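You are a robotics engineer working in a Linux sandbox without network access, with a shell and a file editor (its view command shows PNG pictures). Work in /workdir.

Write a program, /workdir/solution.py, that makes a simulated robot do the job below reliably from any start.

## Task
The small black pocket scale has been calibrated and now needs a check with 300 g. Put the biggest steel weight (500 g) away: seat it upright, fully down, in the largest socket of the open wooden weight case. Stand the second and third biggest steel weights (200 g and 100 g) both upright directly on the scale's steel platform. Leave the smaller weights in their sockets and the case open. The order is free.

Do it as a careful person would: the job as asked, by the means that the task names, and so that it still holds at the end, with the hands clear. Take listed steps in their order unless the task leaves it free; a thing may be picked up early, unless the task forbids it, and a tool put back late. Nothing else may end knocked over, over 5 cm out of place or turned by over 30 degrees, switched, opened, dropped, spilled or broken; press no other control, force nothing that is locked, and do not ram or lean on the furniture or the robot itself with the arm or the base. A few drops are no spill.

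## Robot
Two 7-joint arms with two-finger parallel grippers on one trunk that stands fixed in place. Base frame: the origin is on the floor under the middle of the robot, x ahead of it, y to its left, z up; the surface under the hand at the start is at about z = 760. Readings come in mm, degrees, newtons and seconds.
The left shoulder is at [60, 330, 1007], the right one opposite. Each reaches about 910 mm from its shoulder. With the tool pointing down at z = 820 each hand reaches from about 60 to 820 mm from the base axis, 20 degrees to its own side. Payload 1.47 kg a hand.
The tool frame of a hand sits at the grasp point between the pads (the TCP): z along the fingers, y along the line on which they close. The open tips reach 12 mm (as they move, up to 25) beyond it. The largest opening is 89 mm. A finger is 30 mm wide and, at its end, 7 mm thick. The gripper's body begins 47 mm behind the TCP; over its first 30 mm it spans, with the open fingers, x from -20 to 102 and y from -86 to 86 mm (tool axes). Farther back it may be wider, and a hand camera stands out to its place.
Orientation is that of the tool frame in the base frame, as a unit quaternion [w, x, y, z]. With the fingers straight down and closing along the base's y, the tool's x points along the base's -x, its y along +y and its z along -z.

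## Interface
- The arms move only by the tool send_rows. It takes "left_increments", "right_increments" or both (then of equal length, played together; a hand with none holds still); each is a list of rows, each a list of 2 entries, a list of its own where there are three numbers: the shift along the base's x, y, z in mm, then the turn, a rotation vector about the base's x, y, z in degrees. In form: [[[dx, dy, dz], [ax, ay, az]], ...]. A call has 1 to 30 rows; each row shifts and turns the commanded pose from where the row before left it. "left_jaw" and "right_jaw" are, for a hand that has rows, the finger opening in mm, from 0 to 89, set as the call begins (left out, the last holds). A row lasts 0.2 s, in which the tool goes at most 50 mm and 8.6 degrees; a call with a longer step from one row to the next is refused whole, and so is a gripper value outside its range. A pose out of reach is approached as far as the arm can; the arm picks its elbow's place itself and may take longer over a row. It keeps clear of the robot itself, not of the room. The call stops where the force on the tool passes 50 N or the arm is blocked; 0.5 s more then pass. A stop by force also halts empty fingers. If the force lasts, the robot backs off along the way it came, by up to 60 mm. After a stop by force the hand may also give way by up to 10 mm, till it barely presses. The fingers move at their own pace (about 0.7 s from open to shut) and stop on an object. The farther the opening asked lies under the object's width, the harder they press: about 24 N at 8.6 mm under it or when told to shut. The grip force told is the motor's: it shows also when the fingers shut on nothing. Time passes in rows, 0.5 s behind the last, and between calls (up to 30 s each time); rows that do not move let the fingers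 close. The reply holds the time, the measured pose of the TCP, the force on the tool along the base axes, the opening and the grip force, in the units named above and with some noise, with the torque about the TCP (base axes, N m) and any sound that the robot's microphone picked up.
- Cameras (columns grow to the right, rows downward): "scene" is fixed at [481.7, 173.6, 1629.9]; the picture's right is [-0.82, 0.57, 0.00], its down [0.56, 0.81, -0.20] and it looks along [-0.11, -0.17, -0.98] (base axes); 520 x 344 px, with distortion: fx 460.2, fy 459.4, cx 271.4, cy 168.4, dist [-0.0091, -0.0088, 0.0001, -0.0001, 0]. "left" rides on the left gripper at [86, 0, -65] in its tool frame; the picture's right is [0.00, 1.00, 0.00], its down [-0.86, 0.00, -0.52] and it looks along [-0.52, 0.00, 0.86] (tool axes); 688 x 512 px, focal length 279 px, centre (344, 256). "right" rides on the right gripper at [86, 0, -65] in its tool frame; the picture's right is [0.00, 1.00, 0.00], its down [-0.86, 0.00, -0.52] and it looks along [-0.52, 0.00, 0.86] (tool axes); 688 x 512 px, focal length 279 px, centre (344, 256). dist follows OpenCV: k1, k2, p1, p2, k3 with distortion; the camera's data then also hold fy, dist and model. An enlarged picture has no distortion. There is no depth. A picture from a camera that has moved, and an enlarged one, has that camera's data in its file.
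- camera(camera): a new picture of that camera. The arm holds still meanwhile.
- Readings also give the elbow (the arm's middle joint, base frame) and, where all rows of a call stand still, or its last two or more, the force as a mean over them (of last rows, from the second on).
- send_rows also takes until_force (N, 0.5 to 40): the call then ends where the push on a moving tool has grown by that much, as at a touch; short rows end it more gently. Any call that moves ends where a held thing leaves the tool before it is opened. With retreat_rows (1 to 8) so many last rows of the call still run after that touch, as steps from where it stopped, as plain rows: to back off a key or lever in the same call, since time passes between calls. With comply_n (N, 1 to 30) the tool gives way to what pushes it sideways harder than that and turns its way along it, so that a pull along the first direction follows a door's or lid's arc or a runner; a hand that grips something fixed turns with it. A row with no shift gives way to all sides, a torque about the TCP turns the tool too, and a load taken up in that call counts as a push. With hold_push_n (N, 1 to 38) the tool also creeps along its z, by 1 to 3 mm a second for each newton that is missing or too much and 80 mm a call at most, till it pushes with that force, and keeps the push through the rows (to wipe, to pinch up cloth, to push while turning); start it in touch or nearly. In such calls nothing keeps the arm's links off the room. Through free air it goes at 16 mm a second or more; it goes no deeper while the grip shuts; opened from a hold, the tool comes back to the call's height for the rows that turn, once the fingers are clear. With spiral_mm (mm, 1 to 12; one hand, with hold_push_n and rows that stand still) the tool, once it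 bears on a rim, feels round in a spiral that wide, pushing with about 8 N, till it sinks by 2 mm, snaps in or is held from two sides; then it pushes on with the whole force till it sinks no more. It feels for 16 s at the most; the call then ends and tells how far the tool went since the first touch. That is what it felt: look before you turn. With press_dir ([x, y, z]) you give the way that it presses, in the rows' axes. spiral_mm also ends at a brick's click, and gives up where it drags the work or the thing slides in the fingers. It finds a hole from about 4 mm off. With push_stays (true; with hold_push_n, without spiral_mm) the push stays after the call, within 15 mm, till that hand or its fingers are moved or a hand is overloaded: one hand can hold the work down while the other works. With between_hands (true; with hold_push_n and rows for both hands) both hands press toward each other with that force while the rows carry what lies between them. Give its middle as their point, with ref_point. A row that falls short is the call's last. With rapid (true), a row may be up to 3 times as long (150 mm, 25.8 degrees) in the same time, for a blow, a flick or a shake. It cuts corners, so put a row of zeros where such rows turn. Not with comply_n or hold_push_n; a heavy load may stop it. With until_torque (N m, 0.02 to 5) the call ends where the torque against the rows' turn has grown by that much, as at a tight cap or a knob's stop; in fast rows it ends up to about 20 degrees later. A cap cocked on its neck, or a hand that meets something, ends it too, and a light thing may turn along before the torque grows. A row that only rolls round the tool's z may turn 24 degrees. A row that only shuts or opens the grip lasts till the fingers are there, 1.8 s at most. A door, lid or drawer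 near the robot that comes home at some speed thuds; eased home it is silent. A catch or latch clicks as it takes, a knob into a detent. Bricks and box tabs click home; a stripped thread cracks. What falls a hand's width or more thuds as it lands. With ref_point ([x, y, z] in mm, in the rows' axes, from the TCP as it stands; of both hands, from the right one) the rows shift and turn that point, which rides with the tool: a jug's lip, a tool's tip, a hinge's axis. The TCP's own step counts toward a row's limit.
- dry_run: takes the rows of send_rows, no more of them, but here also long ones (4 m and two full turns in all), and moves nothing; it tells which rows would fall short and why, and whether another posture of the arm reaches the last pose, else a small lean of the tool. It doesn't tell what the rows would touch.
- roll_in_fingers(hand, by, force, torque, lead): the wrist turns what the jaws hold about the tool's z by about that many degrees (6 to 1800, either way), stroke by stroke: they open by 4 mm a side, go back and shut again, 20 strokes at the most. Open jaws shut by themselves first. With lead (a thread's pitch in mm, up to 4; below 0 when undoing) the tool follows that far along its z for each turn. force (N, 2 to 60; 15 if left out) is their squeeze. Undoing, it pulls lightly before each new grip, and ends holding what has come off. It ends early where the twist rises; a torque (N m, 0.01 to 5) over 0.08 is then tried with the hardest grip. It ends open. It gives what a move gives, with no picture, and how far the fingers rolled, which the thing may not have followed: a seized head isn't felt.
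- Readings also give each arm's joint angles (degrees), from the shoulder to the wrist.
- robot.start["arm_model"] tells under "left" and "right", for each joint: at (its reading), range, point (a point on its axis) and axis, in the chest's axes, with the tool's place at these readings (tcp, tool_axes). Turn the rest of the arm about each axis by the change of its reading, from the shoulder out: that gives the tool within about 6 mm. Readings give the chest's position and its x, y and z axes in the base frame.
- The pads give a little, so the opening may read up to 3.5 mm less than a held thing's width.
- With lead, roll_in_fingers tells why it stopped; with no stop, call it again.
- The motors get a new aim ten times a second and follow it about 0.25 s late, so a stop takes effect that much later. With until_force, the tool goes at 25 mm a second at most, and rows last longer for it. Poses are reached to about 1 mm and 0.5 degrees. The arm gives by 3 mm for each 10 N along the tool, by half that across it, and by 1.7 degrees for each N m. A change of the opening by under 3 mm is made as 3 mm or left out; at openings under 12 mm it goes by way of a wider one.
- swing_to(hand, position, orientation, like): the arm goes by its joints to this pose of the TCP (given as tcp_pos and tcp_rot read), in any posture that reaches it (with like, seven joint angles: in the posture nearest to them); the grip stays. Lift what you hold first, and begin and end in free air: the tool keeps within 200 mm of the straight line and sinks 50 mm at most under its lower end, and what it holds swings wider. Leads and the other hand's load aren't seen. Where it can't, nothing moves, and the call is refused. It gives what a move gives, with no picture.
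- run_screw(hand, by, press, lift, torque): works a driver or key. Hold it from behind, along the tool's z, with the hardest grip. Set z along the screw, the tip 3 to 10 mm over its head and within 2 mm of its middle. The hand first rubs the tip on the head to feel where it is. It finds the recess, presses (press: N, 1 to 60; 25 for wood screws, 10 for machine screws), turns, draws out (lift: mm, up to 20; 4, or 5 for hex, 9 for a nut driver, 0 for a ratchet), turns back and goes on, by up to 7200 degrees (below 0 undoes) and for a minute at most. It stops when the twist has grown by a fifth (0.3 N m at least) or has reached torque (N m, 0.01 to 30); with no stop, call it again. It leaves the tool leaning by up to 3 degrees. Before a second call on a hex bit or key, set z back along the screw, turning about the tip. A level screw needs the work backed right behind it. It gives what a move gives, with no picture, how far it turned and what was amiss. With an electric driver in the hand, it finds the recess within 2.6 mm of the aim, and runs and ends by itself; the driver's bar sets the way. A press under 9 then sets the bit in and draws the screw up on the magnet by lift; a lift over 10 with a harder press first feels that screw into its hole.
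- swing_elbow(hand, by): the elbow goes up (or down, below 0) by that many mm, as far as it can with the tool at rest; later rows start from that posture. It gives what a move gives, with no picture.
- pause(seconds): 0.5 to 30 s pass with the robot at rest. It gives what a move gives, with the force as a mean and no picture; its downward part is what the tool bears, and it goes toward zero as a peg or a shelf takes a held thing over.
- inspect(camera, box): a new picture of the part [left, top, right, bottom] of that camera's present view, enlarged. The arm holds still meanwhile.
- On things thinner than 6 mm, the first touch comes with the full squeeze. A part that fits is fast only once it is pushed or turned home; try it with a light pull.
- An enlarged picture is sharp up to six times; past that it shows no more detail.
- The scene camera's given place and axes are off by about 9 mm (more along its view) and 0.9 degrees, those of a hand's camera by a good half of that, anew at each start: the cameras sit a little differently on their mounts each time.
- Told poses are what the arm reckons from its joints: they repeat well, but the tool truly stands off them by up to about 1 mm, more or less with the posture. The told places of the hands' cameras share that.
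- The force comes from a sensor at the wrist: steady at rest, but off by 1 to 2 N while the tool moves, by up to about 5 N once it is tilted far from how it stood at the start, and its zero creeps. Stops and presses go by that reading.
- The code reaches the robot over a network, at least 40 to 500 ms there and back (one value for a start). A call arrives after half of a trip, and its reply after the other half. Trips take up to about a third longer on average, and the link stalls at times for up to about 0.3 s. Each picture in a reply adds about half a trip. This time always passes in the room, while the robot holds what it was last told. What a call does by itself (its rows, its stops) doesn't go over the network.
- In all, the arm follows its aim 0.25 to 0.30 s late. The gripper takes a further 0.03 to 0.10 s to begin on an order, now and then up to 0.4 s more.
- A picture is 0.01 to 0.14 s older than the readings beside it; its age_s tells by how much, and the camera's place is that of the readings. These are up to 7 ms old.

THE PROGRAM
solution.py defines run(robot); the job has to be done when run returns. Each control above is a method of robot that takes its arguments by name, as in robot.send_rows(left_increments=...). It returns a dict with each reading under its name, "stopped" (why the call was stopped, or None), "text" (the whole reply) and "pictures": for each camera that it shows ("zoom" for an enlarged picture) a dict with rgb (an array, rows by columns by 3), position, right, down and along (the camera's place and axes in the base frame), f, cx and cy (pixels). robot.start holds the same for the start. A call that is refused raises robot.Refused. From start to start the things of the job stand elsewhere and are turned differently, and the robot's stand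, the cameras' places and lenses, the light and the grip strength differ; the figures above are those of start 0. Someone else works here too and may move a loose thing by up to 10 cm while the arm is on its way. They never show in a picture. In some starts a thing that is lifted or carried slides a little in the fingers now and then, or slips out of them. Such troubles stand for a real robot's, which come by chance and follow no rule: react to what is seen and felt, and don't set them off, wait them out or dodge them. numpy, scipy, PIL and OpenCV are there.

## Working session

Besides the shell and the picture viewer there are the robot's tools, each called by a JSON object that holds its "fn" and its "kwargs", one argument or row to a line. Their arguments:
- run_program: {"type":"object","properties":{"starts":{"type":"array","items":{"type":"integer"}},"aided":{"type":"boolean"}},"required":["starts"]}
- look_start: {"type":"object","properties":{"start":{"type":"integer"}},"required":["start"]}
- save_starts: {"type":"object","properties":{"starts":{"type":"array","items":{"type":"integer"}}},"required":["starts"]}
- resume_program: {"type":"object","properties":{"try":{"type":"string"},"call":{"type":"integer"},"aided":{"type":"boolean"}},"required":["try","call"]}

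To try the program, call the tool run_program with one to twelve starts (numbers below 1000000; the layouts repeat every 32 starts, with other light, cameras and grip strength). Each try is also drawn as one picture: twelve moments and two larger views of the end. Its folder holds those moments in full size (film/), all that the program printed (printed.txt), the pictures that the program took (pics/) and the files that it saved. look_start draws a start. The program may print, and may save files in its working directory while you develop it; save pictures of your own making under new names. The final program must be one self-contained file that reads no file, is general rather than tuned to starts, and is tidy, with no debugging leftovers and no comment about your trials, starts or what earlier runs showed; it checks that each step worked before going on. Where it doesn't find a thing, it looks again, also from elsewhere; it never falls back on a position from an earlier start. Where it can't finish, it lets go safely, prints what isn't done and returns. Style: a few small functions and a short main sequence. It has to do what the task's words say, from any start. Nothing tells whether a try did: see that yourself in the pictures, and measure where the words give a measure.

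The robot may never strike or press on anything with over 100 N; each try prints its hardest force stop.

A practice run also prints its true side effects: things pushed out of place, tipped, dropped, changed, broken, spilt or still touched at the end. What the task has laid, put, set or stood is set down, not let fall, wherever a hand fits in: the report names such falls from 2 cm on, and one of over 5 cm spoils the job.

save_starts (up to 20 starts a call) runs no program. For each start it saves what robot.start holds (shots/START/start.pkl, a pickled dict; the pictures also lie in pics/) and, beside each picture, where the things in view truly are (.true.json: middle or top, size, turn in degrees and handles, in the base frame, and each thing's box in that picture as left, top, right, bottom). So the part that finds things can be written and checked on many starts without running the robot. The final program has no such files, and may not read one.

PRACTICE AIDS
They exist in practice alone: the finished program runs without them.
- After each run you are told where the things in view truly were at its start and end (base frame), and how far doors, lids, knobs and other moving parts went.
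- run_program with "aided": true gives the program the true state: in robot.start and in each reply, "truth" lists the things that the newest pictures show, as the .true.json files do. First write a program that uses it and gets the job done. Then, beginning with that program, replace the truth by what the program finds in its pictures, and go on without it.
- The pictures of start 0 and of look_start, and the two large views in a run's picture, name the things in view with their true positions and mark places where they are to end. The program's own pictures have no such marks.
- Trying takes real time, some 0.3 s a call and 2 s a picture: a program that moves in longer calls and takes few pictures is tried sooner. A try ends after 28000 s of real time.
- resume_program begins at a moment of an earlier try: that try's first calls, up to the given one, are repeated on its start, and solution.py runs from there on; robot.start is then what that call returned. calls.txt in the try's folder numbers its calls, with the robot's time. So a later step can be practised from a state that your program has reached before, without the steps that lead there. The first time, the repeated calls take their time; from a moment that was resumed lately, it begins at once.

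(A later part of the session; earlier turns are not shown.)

View /workdir/dev/m.png

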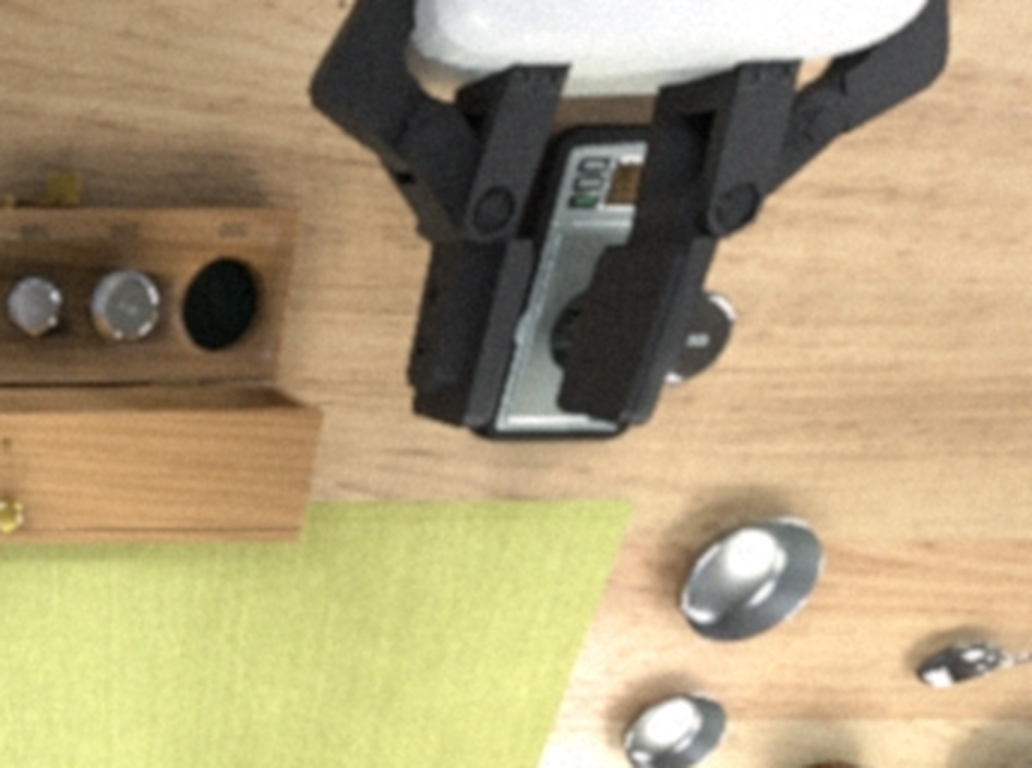

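```bash
cd /workdir; cat > solution.py <<'E'
import numpy as np, pickle
from scipy.spatial.transform import Rotation as Rot

DOWN=Rot.from_quat([0,1,0,0])
def attitude(pitch,yaw=0): return Rot.from_euler('z',yaw,degrees=True)*Rot.from_euler('y',-pitch,degrees=True)*DOWN
def stretch(side,p,R):
    z=R.as_matrix()[:,2]; w=p-247*z-np.array([60,330 if side=='left' else -330,1007]); a=w@z
    return np.hypot(np.linalg.norm(w-a*z)-76,a)
class Hand:
    def __init__(s,robot,side,r): s.robot,s.side,s.r=robot,side,r
    def get(s,k): return np.array(s.r[s.side+'_'+k])
    @property
    def p(s): return s.get('tcp_pos')
    @property
    def R(s): return Rot.from_quat(np.roll(s.get('tcp_rot'),-1))
    def rows(s,rows,jaw=None,tag='',**kw):
        kw[s.side+'_increments']=rows
        if jaw is not None: kw[s.side+'_jaw']=jaw
        s.r=r=s.robot.send_rows(**kw)
        print(f"{r['clock']:6.1f} {tag:8s}",r['stopped'],s.p,'F',s.get('wrist_force'),'T',s.get('wrist_torque'),'w',s.get('grip_width'),s.get('finger_force'),[(k,v) for k,v in r.items() if not k.startswith(('left','right','chest','truth','text','pictures','clock','stopped'))])
        return r
    def go(s,p,R,jaw=None,step=35,tag='',**kw):
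        d=np.array(p)-s.p; a=np.degrees((R*s.R.inv()).as_rotvec())
        n=int(max(np.linalg.norm(d)/step,np.linalg.norm(a)/7))+1
        return s.rows([[list(d/n),list(a/n)]]*n,jaw,tag,**kw)
    def still(s,jaw=None,n=3,tag='still',**kw): return s.rows([[[0,0,0],[0,0,0]]]*n,jaw,tag,**kw)
def run(robot):
    T={}
    def upd(r):
        for t in r['truth']:
            c=t.get('centre',t.get('top'))
            if t['name'] in T and t['name']!='twenty gram weight' and (np.abs(np.array(c)-T[t['name']]['c']).max()>0.5 or t.get('tilt')!=T[t['name']].get('tilt')): print('     moved',t['name'],c,t.get('yaw'),t.get('tilt'))
            t['c']=np.array(c); T[t['name']]=t
    upd(robot.start)
    W=T['calibration weight']['c']; H=T['hundred gram weight']['c']
    for pitch in (15,20,25,30):
        R=attitude(pitch)
        st={sd:max(stretch(sd,np.array([q[0]+12,q[1],880]),R) for q in (W,H)) for sd in ('left','right')}
        side=min(st,key=st.get)
        if st[side]<625: break
    print(side,pitch,st)
    other='left' if side=='right' else 'right'
    o=Hand(robot,other,robot.start); o.go([300,450 if other=='left' else -450,1100],DOWN,tag='park')
    h=Hand(robot,side,o.r)
    z=R.as_matrix()[:,2]
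    def tcp(xy,tipz):
        return np.array([xy[0],xy[1],tipz+14/np.cos(np.radians(pitch))])-11*z
    def look():
        upd(robot.camera(camera=side))
    for name,D,foot,grip,goal,off,zgoal in [('calibration weight',38,781,31,'five hundred gram socket',0,766),('two hundred gram weight',28,766,30,'pocket scale platform',18,781),('hundred gram weight',22,768,24,'pocket scale platform',-19,781)]:
        h.go(tcp(T[name]['c'],880),R,jaw=D+(16 if D==38 else 5),tag='over'); look()
        h.go(tcp(T[name]['c'],foot+grip+45),R,tag='near'); look()
        h.go(tcp(T[name]['c'],foot+grip),R,step=5,tag='down',until_force=8); upd(h.r)
        h.still(jaw=0,tag='grip'); look()
        h.go(h.p+[0,0,845-foot],R,step=12,tag='lift'); h.still(); look()
        g=T[goal]['c']+[off,0,0]
        h.go(tcp(g,845+grip),R,step=25,tag='carry'); h.still(); look()
        g=T[goal]['c']+[off,0,0]
        h.go(tcp(g,795+grip),R,step=15,tag='lower'); h.still(); look()
        h.go(tcp(g,zgoal+grip-4),R,step=2,tag='set',until_force=D**3/11000+3); h.still(); upd(h.r)
        h.still(jaw=D+6,tag='open'); upd(h.r)
        h.go(h.p+[0,0,70],R,step=12,tag='up'); look()
E
cat > dev/brief.sh <<'E'
for d in "$@"; do echo "== $d"; cut -c1-220 $d/printed.txt; done
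E
```

```text
(no output)
```

{"fn": "run_program", "kwargs": {
  "starts": [0],
  "aided": true
}}

```text
start 0: the program ran to its end; ended at 76 s after 64 calls; force stops 0; side effects: none; picture: runs/006_start0/film.png
truly, at the start (base frame, mm): calibration weight middle [534.0, 196.0, 814.0], turned -90.0 degrees; five hundred gram socket top [523.0, 25.0, 766.0], turned -90.0 degrees; two hundred gram weight middle [523.0, -22.0, 790.0], turned -109.0 degrees; pocket scale platform top [534.0, 196.0, 781.0], turned -90.0 degrees; hundred gram weight middle [523.0, -62.0, 788.0], turned -98.0 degrees; tare key middle [471.0, 176.0, 780.0], slid to -0.0 (shut 0.0, open 1.0); mode key middle [478.0, 176.0, 780.0], slid to -0.0 (shut 0.0, open 1.0); power key middle [484.0, 176.0, 779.0], slid to -0.0 (shut 0.0, open 1.0); pocket scale middle [520.0, 196.0, 771.0], turned -90.0 degrees; case hook middle [481.0, -57.0, 775.0], turned to 70.0 degrees (shut 0.0, open 70.0); weight case lid middle [591.0, -74.0, 820.0], turned to 92.0 degrees (shut 0.0, open 92.0); fifty gram weight middle [523.0, -96.0, 787.0], turned -87.0 degrees; twenty gram weight middle [523.0, -125.0, 787.0], turned -76.0 degrees; weight case middle [520.0, -74.0, 773.0], turned -90.0 degrees; twenty gram weight middle [523.0, -152.0, 787.0], turned -65.0 degrees; weighing dish middle [655.0, 325.0, 771.0], turned -90.0 degrees
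truly, at the end (base frame, mm): calibration weight middle [524.0, 26.0, 799.0], turned -90.0 degrees; five hundred gram socket top [523.0, 25.0, 766.0], turned -90.0 degrees; two hundred gram weight middle [552.0, 196.0, 806.0], turned -110.0 degrees; pocket scale platform top [534.0, 196.0, 781.0], turned -90.0 degrees; hundred gram weight middle [515.0, 197.0, 801.0], turned -97.0 degrees; power key middle [484.0, 176.0, 779.0], slid to -0.0 (shut 0.0, open 1.0); mode key middle [478.0, 176.0, 779.0], slid to -0.0 (shut 0.0, open 1.0); tare key middle [471.0, 176.0, 779.0], slid to -0.0 (shut 0.0, open 1.0); pocket scale middle [520.0, 196.0, 771.0], turned -90.0 degrees; weighing dish middle [655.0, 325.0, 771.0], turned -90.0 degrees; case hook middle [481.0, -57.0, 775.0], turned to 70.0 degrees (shut 0.0, open 70.0); weight case lid middle [591.0, -74.0, 820.0], turned to 92.0 degrees (shut 0.0, open 92.0); small weighing dish middle [750.0, 325.0, 768.0], turned -90.0 degrees; weight case middle [520.0, -74.0, 773.0], turned -90.0 degrees; fifty gram weight middle [523.0, -96.0, 787.0], turned -87.0 degrees; twenty gram weight middle [523.0, -125.0, 787.0], turned -76.0 degrees
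truly, parts that move: tare key slides from 0 (shut) to 1 (open) mm: -0 at the start, -0 to -0 on the way, -0 at the end; mode key slides from 0 (shut) to 1 (open) mm: -0 at the start, -0 to -0 on the way, -0 at the end; power key slides from 0 (shut) to 1 (open) mm: -0 at the start, -0 to -0 on the way, -0 at the end; case hook turns from 0 (shut) to 70 (open) degrees: 70 at the start, 70 to 70 on the way, 70 at the end; weight case lid turns from 0 (shut) to 92 (open) degrees: 92 at the start, 92 to 92 on the way, 92 at the end; tester slider slides from 0 (shut) to 20 (open) mm: 0 at the start, 0 to 0 on the way, 0 at the end
1 still    None [549.9 195.7 849.3] F [-0.1 -0.6 -0.5] T [ 0.01 -0.14  0.04] w 24.8 24.0 []
     moved two hundred gram weight [552.0, 196.0, 806.0] -109.0 0
  49.6 open     None [549.3 196.3 849.1] F [-0.7 -0.2 -0.5] T [ 0.01 -0.12  0.01] w 34.3 0.0 []
  51.4 up       None [549.4 196.6 919.6] F [-0.2  0.1 -0.4] T [-0.03 -0.06  0.  ] w 34.3 0.1 []
  53.7 over     None [519.5 -62.3 904.3] F [-0.1  0.2 -0.4] T [-0.05 -0.05  0.  ] w 27.2 0.1 []
  55.0 near     None [520.5 -62.5 862.6] F [-0.2 -0.1 -0.4] T [ 0.   -0.05  0.01] w 27.2 0.0 []
  57.7 down     None [520.5 -62.  819.4] F [-0.6  0.5  3.5] T [-0.1  -0.04 -0.01] w 27.2 0.1 []
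  59.1 grip     None [520.6 -62.7 819.6] F [-0.3 -0.6  3.1] T [-0.1  -0.07  0.01] w 21.9 24.2 []
     moved hundred gram weight [523.0, -63.0, 788.0] -98.0 1
     moved fifty gram weight [523.0, -95.0, 788.0] -87.0 4
  61.2 lift     None [520.  -61.2 894.9] F [-0.3 -0.2 -1.5] T [ 0.   -0.07  0.01] w 21.9 24.1 []
  62.4 still    None [519.9 -61.3 894.6] F [-0.5  0.2 -1.4] T [-0.05 -0.09 -0.01] w 21.9 24.0 []
     moved hundred gram weight [523.0, -61.0, 863.0] -98.0 2
     moved fifty gram weight [523.0, -96.0, 787.0] -87.0 0
  65.5 carry    None [512.3 195.9 895. ] F [-0.3  0.3 -0.8] T [-0.06 -0.04 -0.01] w 21.9 23.6 []
  66.8 still    None [512.4 196.2 894.8] F [-0.3  0.  -1.1] T [-0.03 -0.06  0.  ] w 21.9 23.4 []
     moved hundred gram weight [515.0, 197.0, 863.0] -98.0 2
  68.3 lower    None [511.9 195.2 844.2] F [-0.4  0.1 -1.2] T [-0.03 -0.06  0.01] w 21.9 24.1 []
  69.5 still    None [511.9 195.5 843.9] F [-0.5  0.1 -1.3] T [-0.04 -0.08  0.01] w 21.9 23.9 []
     moved hundred gram weight [514.0, 196.0, 812.0] -98.0 2
  71.8 set      stopped in row 8 (left hand): the force on the tool changed by as much as was asked; the commanded pose now lies on the row's line, as far along as the tool got [512.6 196.2 832.6] F [-0.1  0.1 -0.1] T [-0.01 -0.09  0.01] w 21.9 23.6 []
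  73.0 still    None [512.6 196.2 832.6] F [-0.1 -0.2 -0.6] T [ 0.01 -0.09  0.01] w 21.9 23.7 []
     moved hundred gram weight [515.0, 196.0, 801.0] -98.0 1
     moved power key [484.0, 176.0, 779.0] None None
     moved mode key [478.0, 176.0, 779.0] None None
     moved tare key [471.0, 176.0, 779.0] None None
  74.4 open     None [512.1 197.  832.5] F [-0.7 -0.3 -0.4] T [ 0.02 -0.12  0.02] w 28.4 0.1 []
     moved hundred gram weight [515.0, 197.0, 801.0] -97.0 0
  76.2 up       None [512.2 197.2 902.9] F [-0.4  0.1 -0.4] T [-0.02 -0.09  0.  ] w 28.4 0.1 []
```

```bash
cd /workdir; sed -i 's/cut -c1-220/sed "s#stopped in row \\([0-9]*\\).*as far along as the tool got#TOUCH\\1#" /; s#printed.txt;#printed.txt | cut -c1-220;#' dev/brief.sh; cat dev/brief.sh; bash dev/brief.sh runs/006_start0 | head -42; ls runs/006_start0/pics | grep png | tr '\n' ' '
```

```text
for d in "$@"; do echo "== $d"; sed "s#stopped in row \([0-9]*\).*as far along as the tool got#TOUCH\1#"  $d/printed.txt | cut -c1-220; done
== runs/006_start0
left 15 {'left': np.float64(502.8740345665682), 'right': np.float64(607.5727466960693)}
   3.0 park     None [ 300.5 -450.  1099. ] F [0.4 0.6 0. ] T [-0.08  0.06  0.  ] w 88.7 0.2 []
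   5.6 over     None [530.5 196.5 904.9] F [-0.3 -0.2 -0.1] T [ 0.01 -0.05  0.02] w 54.1 0.0 []
   6.5 near     None [531.6 194.9 882.2] F [-0.6 -0.4 -0.1] T [ 0.01 -0.09  0.01] w 54.1 0.1 []
   9.2 down     None [532.  196.2 837.5] F [-0.1 -0.3  0. ] T [ 0.01 -0.04  0.02] w 54.1 0.2 []
  11.4 grip     None [531.6 196.7 837.1] F [-0.9  0.5 -0.1] T [ 0.01 -0.06  0.01] w 38.1 23.6 []
     moved calibration weight [534.0, 197.0, 814.0] -90.0 0
     moved power key [484.0, 176.0, 780.0] None None
  13.4 lift     None [530.9 196.4 902. ] F [-0.5  0.1 -5. ] T [-0.03 -0.05  0.01] w 38.1 24.0 []
  14.7 still    None [530.7 196.5 901.8] F [-0.4 -0.2 -5.2] T [ 0.   -0.07  0.01] w 38.1 24.6 []
     moved calibration weight [534.0, 197.0, 879.0] -90.0 0
  16.9 carry    None [521.1  25.4 900.6] F [-0.5  0.  -4.8] T [-0.04 -0.06  0.01] w 38.1 23.8 []
  18.1 still    None [520.9  25.6 900.7] F [-0.2  0.2 -5.2] T [-0.04 -0.04  0.01] w 38.1 23.6 []
     moved calibration weight [524.0, 25.0, 878.0] -90.0 0
  19.7 lower    None [520.   24.4 851.5] F [-0.5  0.  -5. ] T [-0.03 -0.06  0.01] w 38.1 23.6 []
  20.9 still    None [519.6  24.  851.5] F [-0.2 -0.1 -5.1] T [-0.01 -0.04  0.01] w 38.1 23.9 []
     moved calibration weight [523.0, 24.0, 829.0] -90.0 0
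  25.4 set      TOUCH17 [520.8  25.5 821.7] F [-0.4  0.  -2.6] T [-0.04 -0.08 -0.01] w 38.1 24.2 []
  26.6 still    None [520.9  25.5 821.7] F [-0.9  0.3 -3.2] T [-0.05 -0.04 -0.01] w 38.1 24.2 []
     moved calibration weight [524.0, 26.0, 799.0] -90.0 0
  27.8 open     None [520.9  25.4 821.8] F [-0.5 -0.3 -0.2] T [ 0.02 -0.09  0.02] w 43.2 0.1 []
     moved two hundred gram weight [523.0, -23.0, 790.0] -109.0 0
  29.6 up       None [520.1  25.4 891.8] F [-0.2  0.2 -0.2] T [-0.05 -0.03 -0.02] w 43.5 0.1 []
  30.8 over     None [520.6 -23.  905. ] F [-0.3 -0.2  0. ] T [-0.01 -0.06  0.  ] w 33.7 0.1 []
  31.9 near     None [519.7 -23.4 866. ] F [-0.6 -0.2 -0.1] T [ 0.01 -0.08  0.02] w 33.7 0.0 []
  34.4 down     TOUCH9 [520.8 -23.7 833.9] F [0.1 0.3 0.8] T [ 0.04 -0.05  0.01] w 33.7 0.2 []
  35.8 grip     None [520.6 -23.7 833.9] F [-0.7  0.1  0. ] T [ 0.01 -0.03  0.02] w 24.8 24.1 []
     moved two hundred gram weight [523.0, -23.0, 791.0] -109.0 1
  38.0 lift     None [520.5 -22.6 912.2] F [-0.3  0.2 -1.9] T [-0.05 -0.04  0.  ] w 24.8 23.8 []
  39.2 still    None [520.6 -22.7 912.7] F [-0.3 -0.1 -2.1] T [ 0.   -0.04  0.02] w 24.8 23.7 []
     moved two hundred gram weight [523.0, -23.0, 869.0] -109.0 0
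  41.7 carry    None [548.9 196.  900.7] F [-0.2  0.  -2.1] T [-0.04 -0.05  0.  ] w 24.8 23.5 []
  42.9 still    None [549.  196.2 900.5] F [-0.4 -0.1 -2.2] T [-0.01 -0.07  0.02] w 24.8 23.9 []
     moved two hundred gram weight [551.0, 197.0, 857.0] -109.0 1
  44.4 lower    None [549.7 196.  849.7] F [-0.4 -0.2 -2.2] T [-0.01 -0.07  0.02] w 24.8 23.8 []
  45.6 still    None [549.4 195.9 850. ] F [-0.2 -0.2 -2. ] T [ 0.   -0.03  0.02] w 24.8 23.4 []
     moved two hundred gram weight [552.0, 196.0, 806.0] -109.0 1
  47.0 set      TOUCH3 [549.9 195.7 849.3] F [-0.2  0.1 -0.5] T [-0.03 -0.1   0.02] w 24.8 24.2 []
  48.1 still    None [549.9 195.7 849.3] F [-0.1 -0.6 -0.5] T [ 0.01 -0.14  0.04] w 24.8 24.0 []
     moved two hundred gram weight [552.0, 196.0, 806.0] -109.0 0
  49.6 open     None [549.3 196.3 849.1] F [-0.7 -0.2 -0.5] T [ 0.01 -0.12  0.01] w 34.3 0.0 []
000_left.png 000_right.png 000_scene.png 004_left.png 006_left.png 010_left.png 013_left.png 017_left.png 020_left.png 026_left.png 029_left.png 031_left.png 035_left.png 038_left.png 042_left.png 045_left.png 051_left.png 054_left.png 056_left.png 060_left.png 063_left.png 067_left.png 070_left.png 076_left.png 
```

View /workdir/runs/006_start0/film.png

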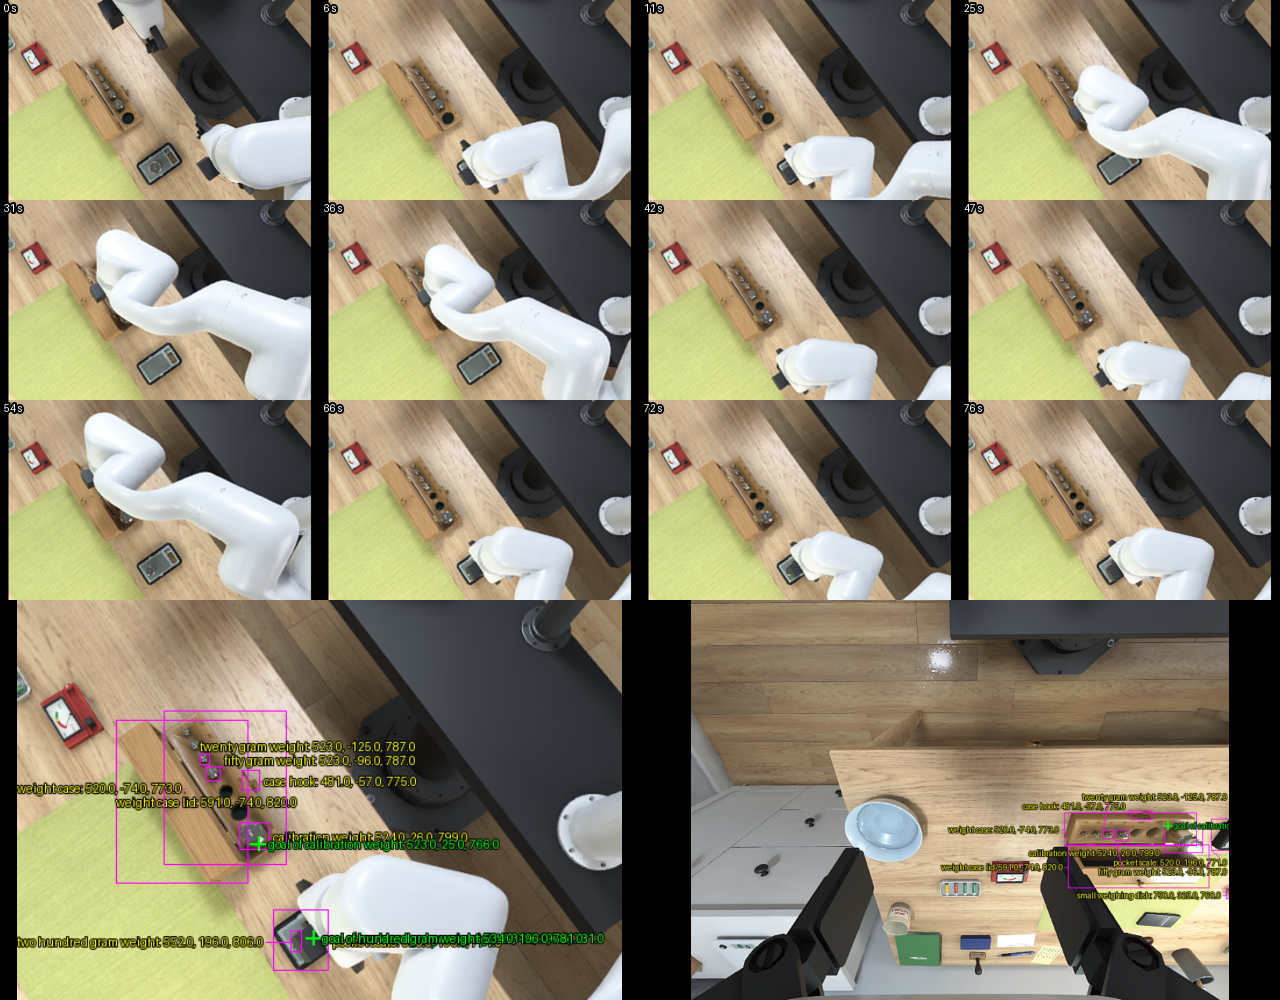

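```bash
cd /workdir; cp solution.py dev/aided1.py; python3 - <<'E'
s=open('solution.py').read()
s=s[:s.index("def run(robot):")]+'''
def run(robot):
    import builtins
    o=Hand(robot,'right',robot.start); o.go([300,-450,1100],DOWN,tag='park')
    h=Hand(robot,'left',o.r)
    h.go([590,100,920],DOWN,jaw=30)
    out=[]
    for t in (2,5,7,8,9,10,11,12,13,14,16,18,21,25):
        y=54+t+15
        h.go([590,y,886],DOWN,step=15); h.go([590,y,886],DOWN)
        r=h.go([590,y,830],DOWN,step=2,until_force=1.5)
        out.append((round(h.p[1]-54-h.get('grip_width')/2,1),h.p[2],r['stopped'] is not None))
        h.go([590,y+1,886],DOWN,step=15)
    for q in out: builtins.print('RES',*q)
'''
open('solution.py','w').write(s)
E
```

```text
(no output)
```

{"fn": "run_program", "kwargs": {
  "starts": [0],
  "aided": true
}}

```text
start 0: the program ran to its end; ended at 97 s after 58 calls; force stops 0; side effects: none; picture: runs/007_start0/film.png
truly, at the start (base frame, mm): calibration weight middle [534.0, 196.0, 814.0], turned -90.0 degrees; five hundred gram socket top [523.0, 25.0, 766.0], turned -90.0 degrees; two hundred gram weight middle [523.0, -22.0, 790.0], turned -109.0 degrees; pocket scale platform top [534.0, 196.0, 781.0], turned -90.0 degrees; hundred gram weight middle [523.0, -62.0, 788.0], turned -98.0 degrees; tare key middle [471.0, 176.0, 780.0], slid to -0.0 (shut 0.0, open 1.0); mode key middle [478.0, 176.0, 780.0], slid to -0.0 (shut 0.0, open 1.0); power key middle [484.0, 176.0, 779.0], slid to -0.0 (shut 0.0, open 1.0); pocket scale middle [520.0, 196.0, 771.0], turned -90.0 degrees; case hook middle [481.0, -57.0, 775.0], turned to 70.0 degrees (shut 0.0, open 70.0); weight case lid middle [591.0, -74.0, 820.0], turned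 to 92.0 degrees (shut 0.0, open 92.0); fifty gram weight middle [523.0, -96.0, 787.0], turned -87.0 degrees; twenty gram weight middle [523.0, -125.0, 787.0], turned -76.0 degrees; weight case middle [520.0, -74.0, 773.0], turned -90.0 degrees; twenty gram weight middle [523.0, -152.0, 787.0], turned -65.0 degrees; weighing dish middle [655.0, 325.0, 771.0], turned -90.0 degrees
truly, at the end (base frame, mm): calibration weight middle [534.0, 196.0, 814.0], turned -90.0 degrees; five hundred gram socket top [523.0, 25.0, 766.0], turned -90.0 degrees; two hundred gram weight middle [523.0, -22.0, 790.0], turned -109.0 degrees; pocket scale platform top [534.0, 196.0, 781.0], turned -90.0 degrees; hundred gram weight middle [523.0, -62.0, 788.0], turned -98.0 degrees; pocket scale middle [520.0, 196.0, 771.0], turned -90.0 degrees; power key middle [484.0, 176.0, 779.0], slid to -0.0 (shut 0.0, open 1.0); mode key middle [478.0, 176.0, 780.0], slid to -0.0 (shut 0.0, open 1.0); tare key middle [471.0, 176.0, 780.0], slid to -0.0 (shut 0.0, open 1.0); weight case lid middle [591.0, -74.0, 820.0], turned to 92.0 degrees (shut 0.0, open 92.0); case hook middle [482.0, -57.0, 775.0], turned to 70.0 degrees (shut 0.0, open 70.0); weight case middle [520.0, -74.0, 773.0], turned -90.0 degrees; fifty gram weight middle [523.0, -96.0, 787.0], turned -87.0 degrees; woven mat middle [780.0, 30.0, 761.0], its own corners [[615.0, 260.0, 761.0], [615.0, -200.0, 761.0], [945.0, -200.0, 761.0], [945.0, 260.0, 761.0]], 100% lying open; twenty gram weight middle [523.0, -125.0, 787.0], turned -76.0 degrees; weighing dish middle [655.0, 325.0, 771.0], turned -90.0 degrees
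truly, parts that move: tare key slides from 0 (shut) to 1 (open) mm: -0 at the start, -0 to -0 on the way, -0 at the end; mode key slides from 0 (shut) to 1 (open) mm: -0 at the start, -0 to -0 on the way, -0 at the end; power key slides from 0 (shut) to 1 (open) mm: -0 at the start, -0 to -0 on the way, -0 at the end; case hook turns from 0 (shut) to 70 (open) degrees: 70 at the start, 70 to 70 on the way, 70 at the end; weight case lid turns from 0 (shut) to 92 (open) degrees: 92 at the start, 92 to 92 on the way, 92 at the end
s on the row's line, as far along as the tool got [589.8  82.6 854.2] F [-0.4 -0.3  0. ] T [ 0.07 -0.06  0.  ] w 29.9 0.1 []
  59.6          None [590.5  84.8 886.7] F [-0.5  0.1 -0.2] T [-0.01 -0.07  0.  ] w 29.9 0.0 []
  60.4          None [589.8  85.  885.8] F [-0.3  0.2  0.2] T [-0.02 -0.03  0.  ] w 29.9 0.0 []
  61.2          None [590.1  85.1 886.2] F [-0.1  0.2  0.1] T [-0.03 -0.01  0.  ] w 29.9 0.1 []
  67.5          stopped in row 28 (left hand): the force on the tool changed by as much as was asked; the commanded pose now lies on the row's line, as far along as the tool got [590.4  86.  836. ] F [-0.4  0.2  0.2] T [ 0.   -0.07 -0.01] w 29.9 0.1 []
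  68.9          None [589.6  84.7 886.3] F [-0.4  0.1 -0.3] T [-0.01 -0.07 -0.01] w 29.9 0.0 []
  69.7          None [589.9  87.1 886.2] F [-0.2 -0.2  0. ] T [ 0.03 -0.03  0.  ] w 29.9 0.0 []
  70.5          None [590.   87.1 886.3] F [-0.2  0.   0.1] T [ 0.01 -0.04  0.  ] w 29.9 0.1 []
  76.8          stopped in row 29 (left hand): the force on the tool changed by as much as was asked; the commanded pose now lies on the row's line, as far along as the tool got [590.2  87.3 834.4] F [-0.4  0.6  0.1] T [-0.01 -0.05  0.  ] w 29.6 0.1 []
  78.2          None [589.9  87.8 886.5] F [-0.1  0.  -0.1] T [ 0.   -0.03 -0.01] w 29.9 0.0 []
  79.1          None [590.2  89.8 885.1] F [0.1 0.1 0.2] T [-0.01  0.02 -0.01] w 29.9 0.0 []
  79.9          None [589.4  90.4 886.7] F [-0.2  0.3 -0.1] T [-0.03 -0.02 -0.01] w 29.9 0.0 []
  86.4          stopped in row 29 (left hand): the force on the tool changed by as much as was asked; the commanded pose now lies on the row's line, as far along as the tool got [590.   90.7 831.2] F [-0.4 -0.1 -0.1] T [ 0.03 -0.05 -0.01] w 29.9 0.0 []
  87.8          None [589.8  91.3 886.7] F [-0.4  0.1  0. ] T [ 0.   -0.06  0.  ] w 29.9 0.0 []
  88.6          None [590.1  92.9 885.7] F [-0.4  0.2  0.1] T [-0.02 -0.07 -0.01] w 29.9 0.1 []
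  89.4          None [590.2  94.6 885.5] F [-0.3  0.1  0.1] T [ 0.   -0.04  0.  ] w 29.9 0.0 []
  95.6          None [589.9  94.5 829.8] F [-0.4  0.2  0.1] T [-0.02 -0.06  0.  ] w 29.9 0.0 []
  97.0          None [589.9  95.2 887.3] F [-0.2  0.1 -0.1] T [-0.01 -0.03 -0.01] w 29.9 0.1 []
RES 2.0 879.7 True
RES 5.5 879.0 True
RES 7.5 872.6 True
RES 8.6 871.3 True
RES 9.0 871.4 True
RES 9.8 871.5 True
RES 11.1 871.5 True
RES 12.3 871.1 True
RES 13.6 840.9 True
RES 13.6 854.2 True
RES 17.0 836.0 True
RES 18.5 834.4 True
RES 21.8 831.2 True
RES 25.6 829.8 False
```

```bash
cd /workdir; df -h . | tail -1; cat > solution.py <<'E'
import numpy as np, pickle, cv2
from scipy.spatial.transform import Rotation as Rot
LOG=open('log.txt','w'); SHOTS=[]
def log(*a): print(*a,file=LOG,flush=True)
DOWN=Rot.from_quat([0,1,0,0])
def attitude(pitch,yaw=0,roll=0): return Rot.from_euler('z',yaw,degrees=True)*Rot.from_euler('x',roll,degrees=True)*Rot.from_euler('y',-pitch,degrees=True)*DOWN
def stretch(side,p,R):
    z=R.as_matrix()[:,2]; w=p-247*z-np.array([60,330 if side=='left' else -330,1007]); a=w@z
    return np.hypot(np.linalg.norm(w-a*z)-76,a)
class Hand:
    def __init__(s,robot,side,r): s.robot,s.side,s.r=robot,side,r
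    def get(s,k): return np.array(s.r[s.side+'_'+k])
    @property
    def p(s): return s.get('tcp_pos')
    @property
    def R(s): return Rot.from_quat(np.roll(s.get('tcp_rot'),-1))
    def rows(s,rows,jaw=None,tag='',**kw):
        kw[s.side+'_increments']=rows
        if jaw is not None: kw[s.side+'_jaw']=jaw
        s.r=r=s.robot.send_rows(**kw)
        log(f"{r['clock']:6.1f} {tag:8s}",r['stopped'] and r['stopped'][:90],s.p,'F',s.get('wrist_force'),'T',s.get('wrist_torque'),'w',s.get('grip_width'),s.get('finger_force'),'j7',s.get('joint angles')[6],[(k,v) for k,v in r.items() if not k.startswith(('left','right','chest','truth','text','pictures','clock','stopped'))])
        return r
    def go(s,p,R,jaw=None,step=35,tag='',**kw):
        d=np.array(p)-s.p; a=np.degrees((R*s.R.inv()).as_rotvec())
        n=int(max(np.linalg.norm(d)/step,np.linalg.norm(a)/7))+1
        r=s.rows([[list(d/n),list(a/n)]]*n,jaw,tag,**kw)
        if np.linalg.norm(s.p-p)>3 and not r['stopped']: log('SHORT',p)
        return r
    def still(s,jaw=None,n=3,tag='still',**kw): return s.rows([[[0,0,0],[0,0,0]]]*n,jaw,tag,**kw)
def run(robot):
    try: job(robot)
    finally: pickle.dump(SHOTS,open('shots.pkl','wb'))
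def job(robot):
    T={}
    def upd(r):
        for t in r['truth']:
            c=t.get('centre',t.get('top')); n=t['name']
            if n in T and n!='twenty gram weight' and 'key' not in n and (np.abs(np.array(c)-T[n]['c']).max()>1.5 or abs(t.get('tilt',0)-T[n].get('tilt',0))>1): log('     moved',n,c,t.get('yaw'),t.get('tilt'))
            t['c']=np.array(c); T[n]=t
    def look(h,tag,cam=None):
        r=robot.camera(camera=cam or h.side); upd(r)
        p=dict(r['pictures'][cam or h.side]); p['png']=cv2.imencode('.png',p.pop('rgb'))[1]
        p.update(tag=tag,side=cam or h.side,tcp=h.p,rot=h.R.as_quat(),width=h.get('grip_width'),truth={k:dict(v) for k,v in T.items()}); SHOTS.append(p)
    upd(robot.start)
    hands={}
    for sd,y in (('left',230),('right',-230)):
        hands[sd]=h=Hand(robot,sd,robot.start); h.go([400,y,1100],attitude(15),tag='survey'); look(h,'survey')
    look(h,'survey','scene')
    W=T['calibration weight']['c']; H=T['hundred gram weight']['c']
    for pitch in (15,20,25,30):
        R=attitude(pitch)
        st={sd:max(stretch(sd,np.array([q[0]+12,q[1],880]),R) for q in (W,H)) for sd in ('left','right')}
        side=min(st,key=st.get)
        if st[side]<625: break
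    log(side,pitch,st)
    other='left' if side=='right' else 'right'; sg=1 if side=='left' else -1
    hands[other].go([300,-sg*450,1100],DOWN,tag='park')
    h=hands[side]
    M=np.array([(W[0]+H[0])/2-60,(W[1]+H[1])/2,760])
    for pt,yw,rl,d in ((15,0,0,300),(0,55*sg,0,260),(0,0,-20*sg,260),(30,25*sg,15*sg,280),(-15,0,0,230),(15,0,0,220)):
        Q=attitude(pt,yw,rl); m=Q.as_matrix()
        ax=m@np.array([-0.3,0,0.95]); p=M-d*ax/abs(ax[2])-m@np.array([86,0,-65])
        h.go(p,Q,tag='calib'); look(h,'calib')
    z=R.as_matrix()[:,2]
    def tcp(xy,tipz):
        return np.array([xy[0],xy[1],tipz+10/np.cos(np.radians(pitch))])-15*z
    for name,D,jaw,foot,grip,goal,off,zgoal in [('calibration weight',38,54,781,36,'five hundred gram socket',0,766),('two hundred gram weight',28,30,766,41,'pocket scale platform',18,781),('hundred gram weight',22,27,768,29.5,'pocket scale platform',-19,781)]:
        h.go(tcp(T[name]['c']-[30,0,0],900),R,jaw=70,tag='over'); look(h,'over%d'%D)
        h.go(tcp(T[name]['c'],T[name]['foot_top_z'][1]+25),R,jaw=jaw,tag='near'); look(h,'near%d'%D)
        h.go(tcp(T[name]['c'],T[name]['foot_top_z'][1]+8),R,tag='near',step=5); look(h,'close%d'%D)
        h.go(tcp(T[name]['c'],foot+grip),R,step=3,tag='down',until_force=5); upd(h.r)
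        h.still(jaw=0,tag='grip'); look(h,'grip%d'%D)
        h.go(h.p+[0,0,(825 if D==38 else 840)-foot],R,step=12,tag='lift'); h.still(); look(h,'lift%d'%D)
        g=T[goal]['c']+[off,0,0]
        if T[name]['foot_top_z'][0]<800: log('LOST'); look(h,'lost','scene'); return
        h.go(tcp(g,(825 if D==38 else 840)+grip),R,step=25,tag='carry'); h.still(); look(h,'carry%d'%D)
        if T[name]['foot_top_z'][0]<800: log('LOST'); look(h,'lost','scene'); return
        g=T[goal]['c']+[off,0,0]
        h.go(h.p+np.r_[(g-T[name]['c'])[:2],795-T[name]['foot_top_z'][0]],R,step=10,tag='lower'); h.still(); look(h,'lower%d'%D)
        h.go(h.p+np.r_[(g-T[name]['c'])[:2],zgoal-4-T[name]['foot_top_z'][0]],R,step=2,tag='set',until_force=D**3/11000+3); h.still(); upd(h.r)
        h.still(jaw=float(h.get('grip_width'))+5,tag='open'); upd(h.r)
        h.go(h.p+[0,0,70],R,step=12,tag='up'); look(h,'up%d'%D)
    h.go(tcp(g-[30,0,0],910),R,jaw=89,tag='end'); look(h,'end')
    for n in ('calibration weight','two hundred gram weight','hundred gram weight'): log(n,T[n]['c'],T[n]['tilt'])
E
cp solution.py dev/aided2.py
```

```text
/dev/vda        252G  1.6G   80G   2% /
```

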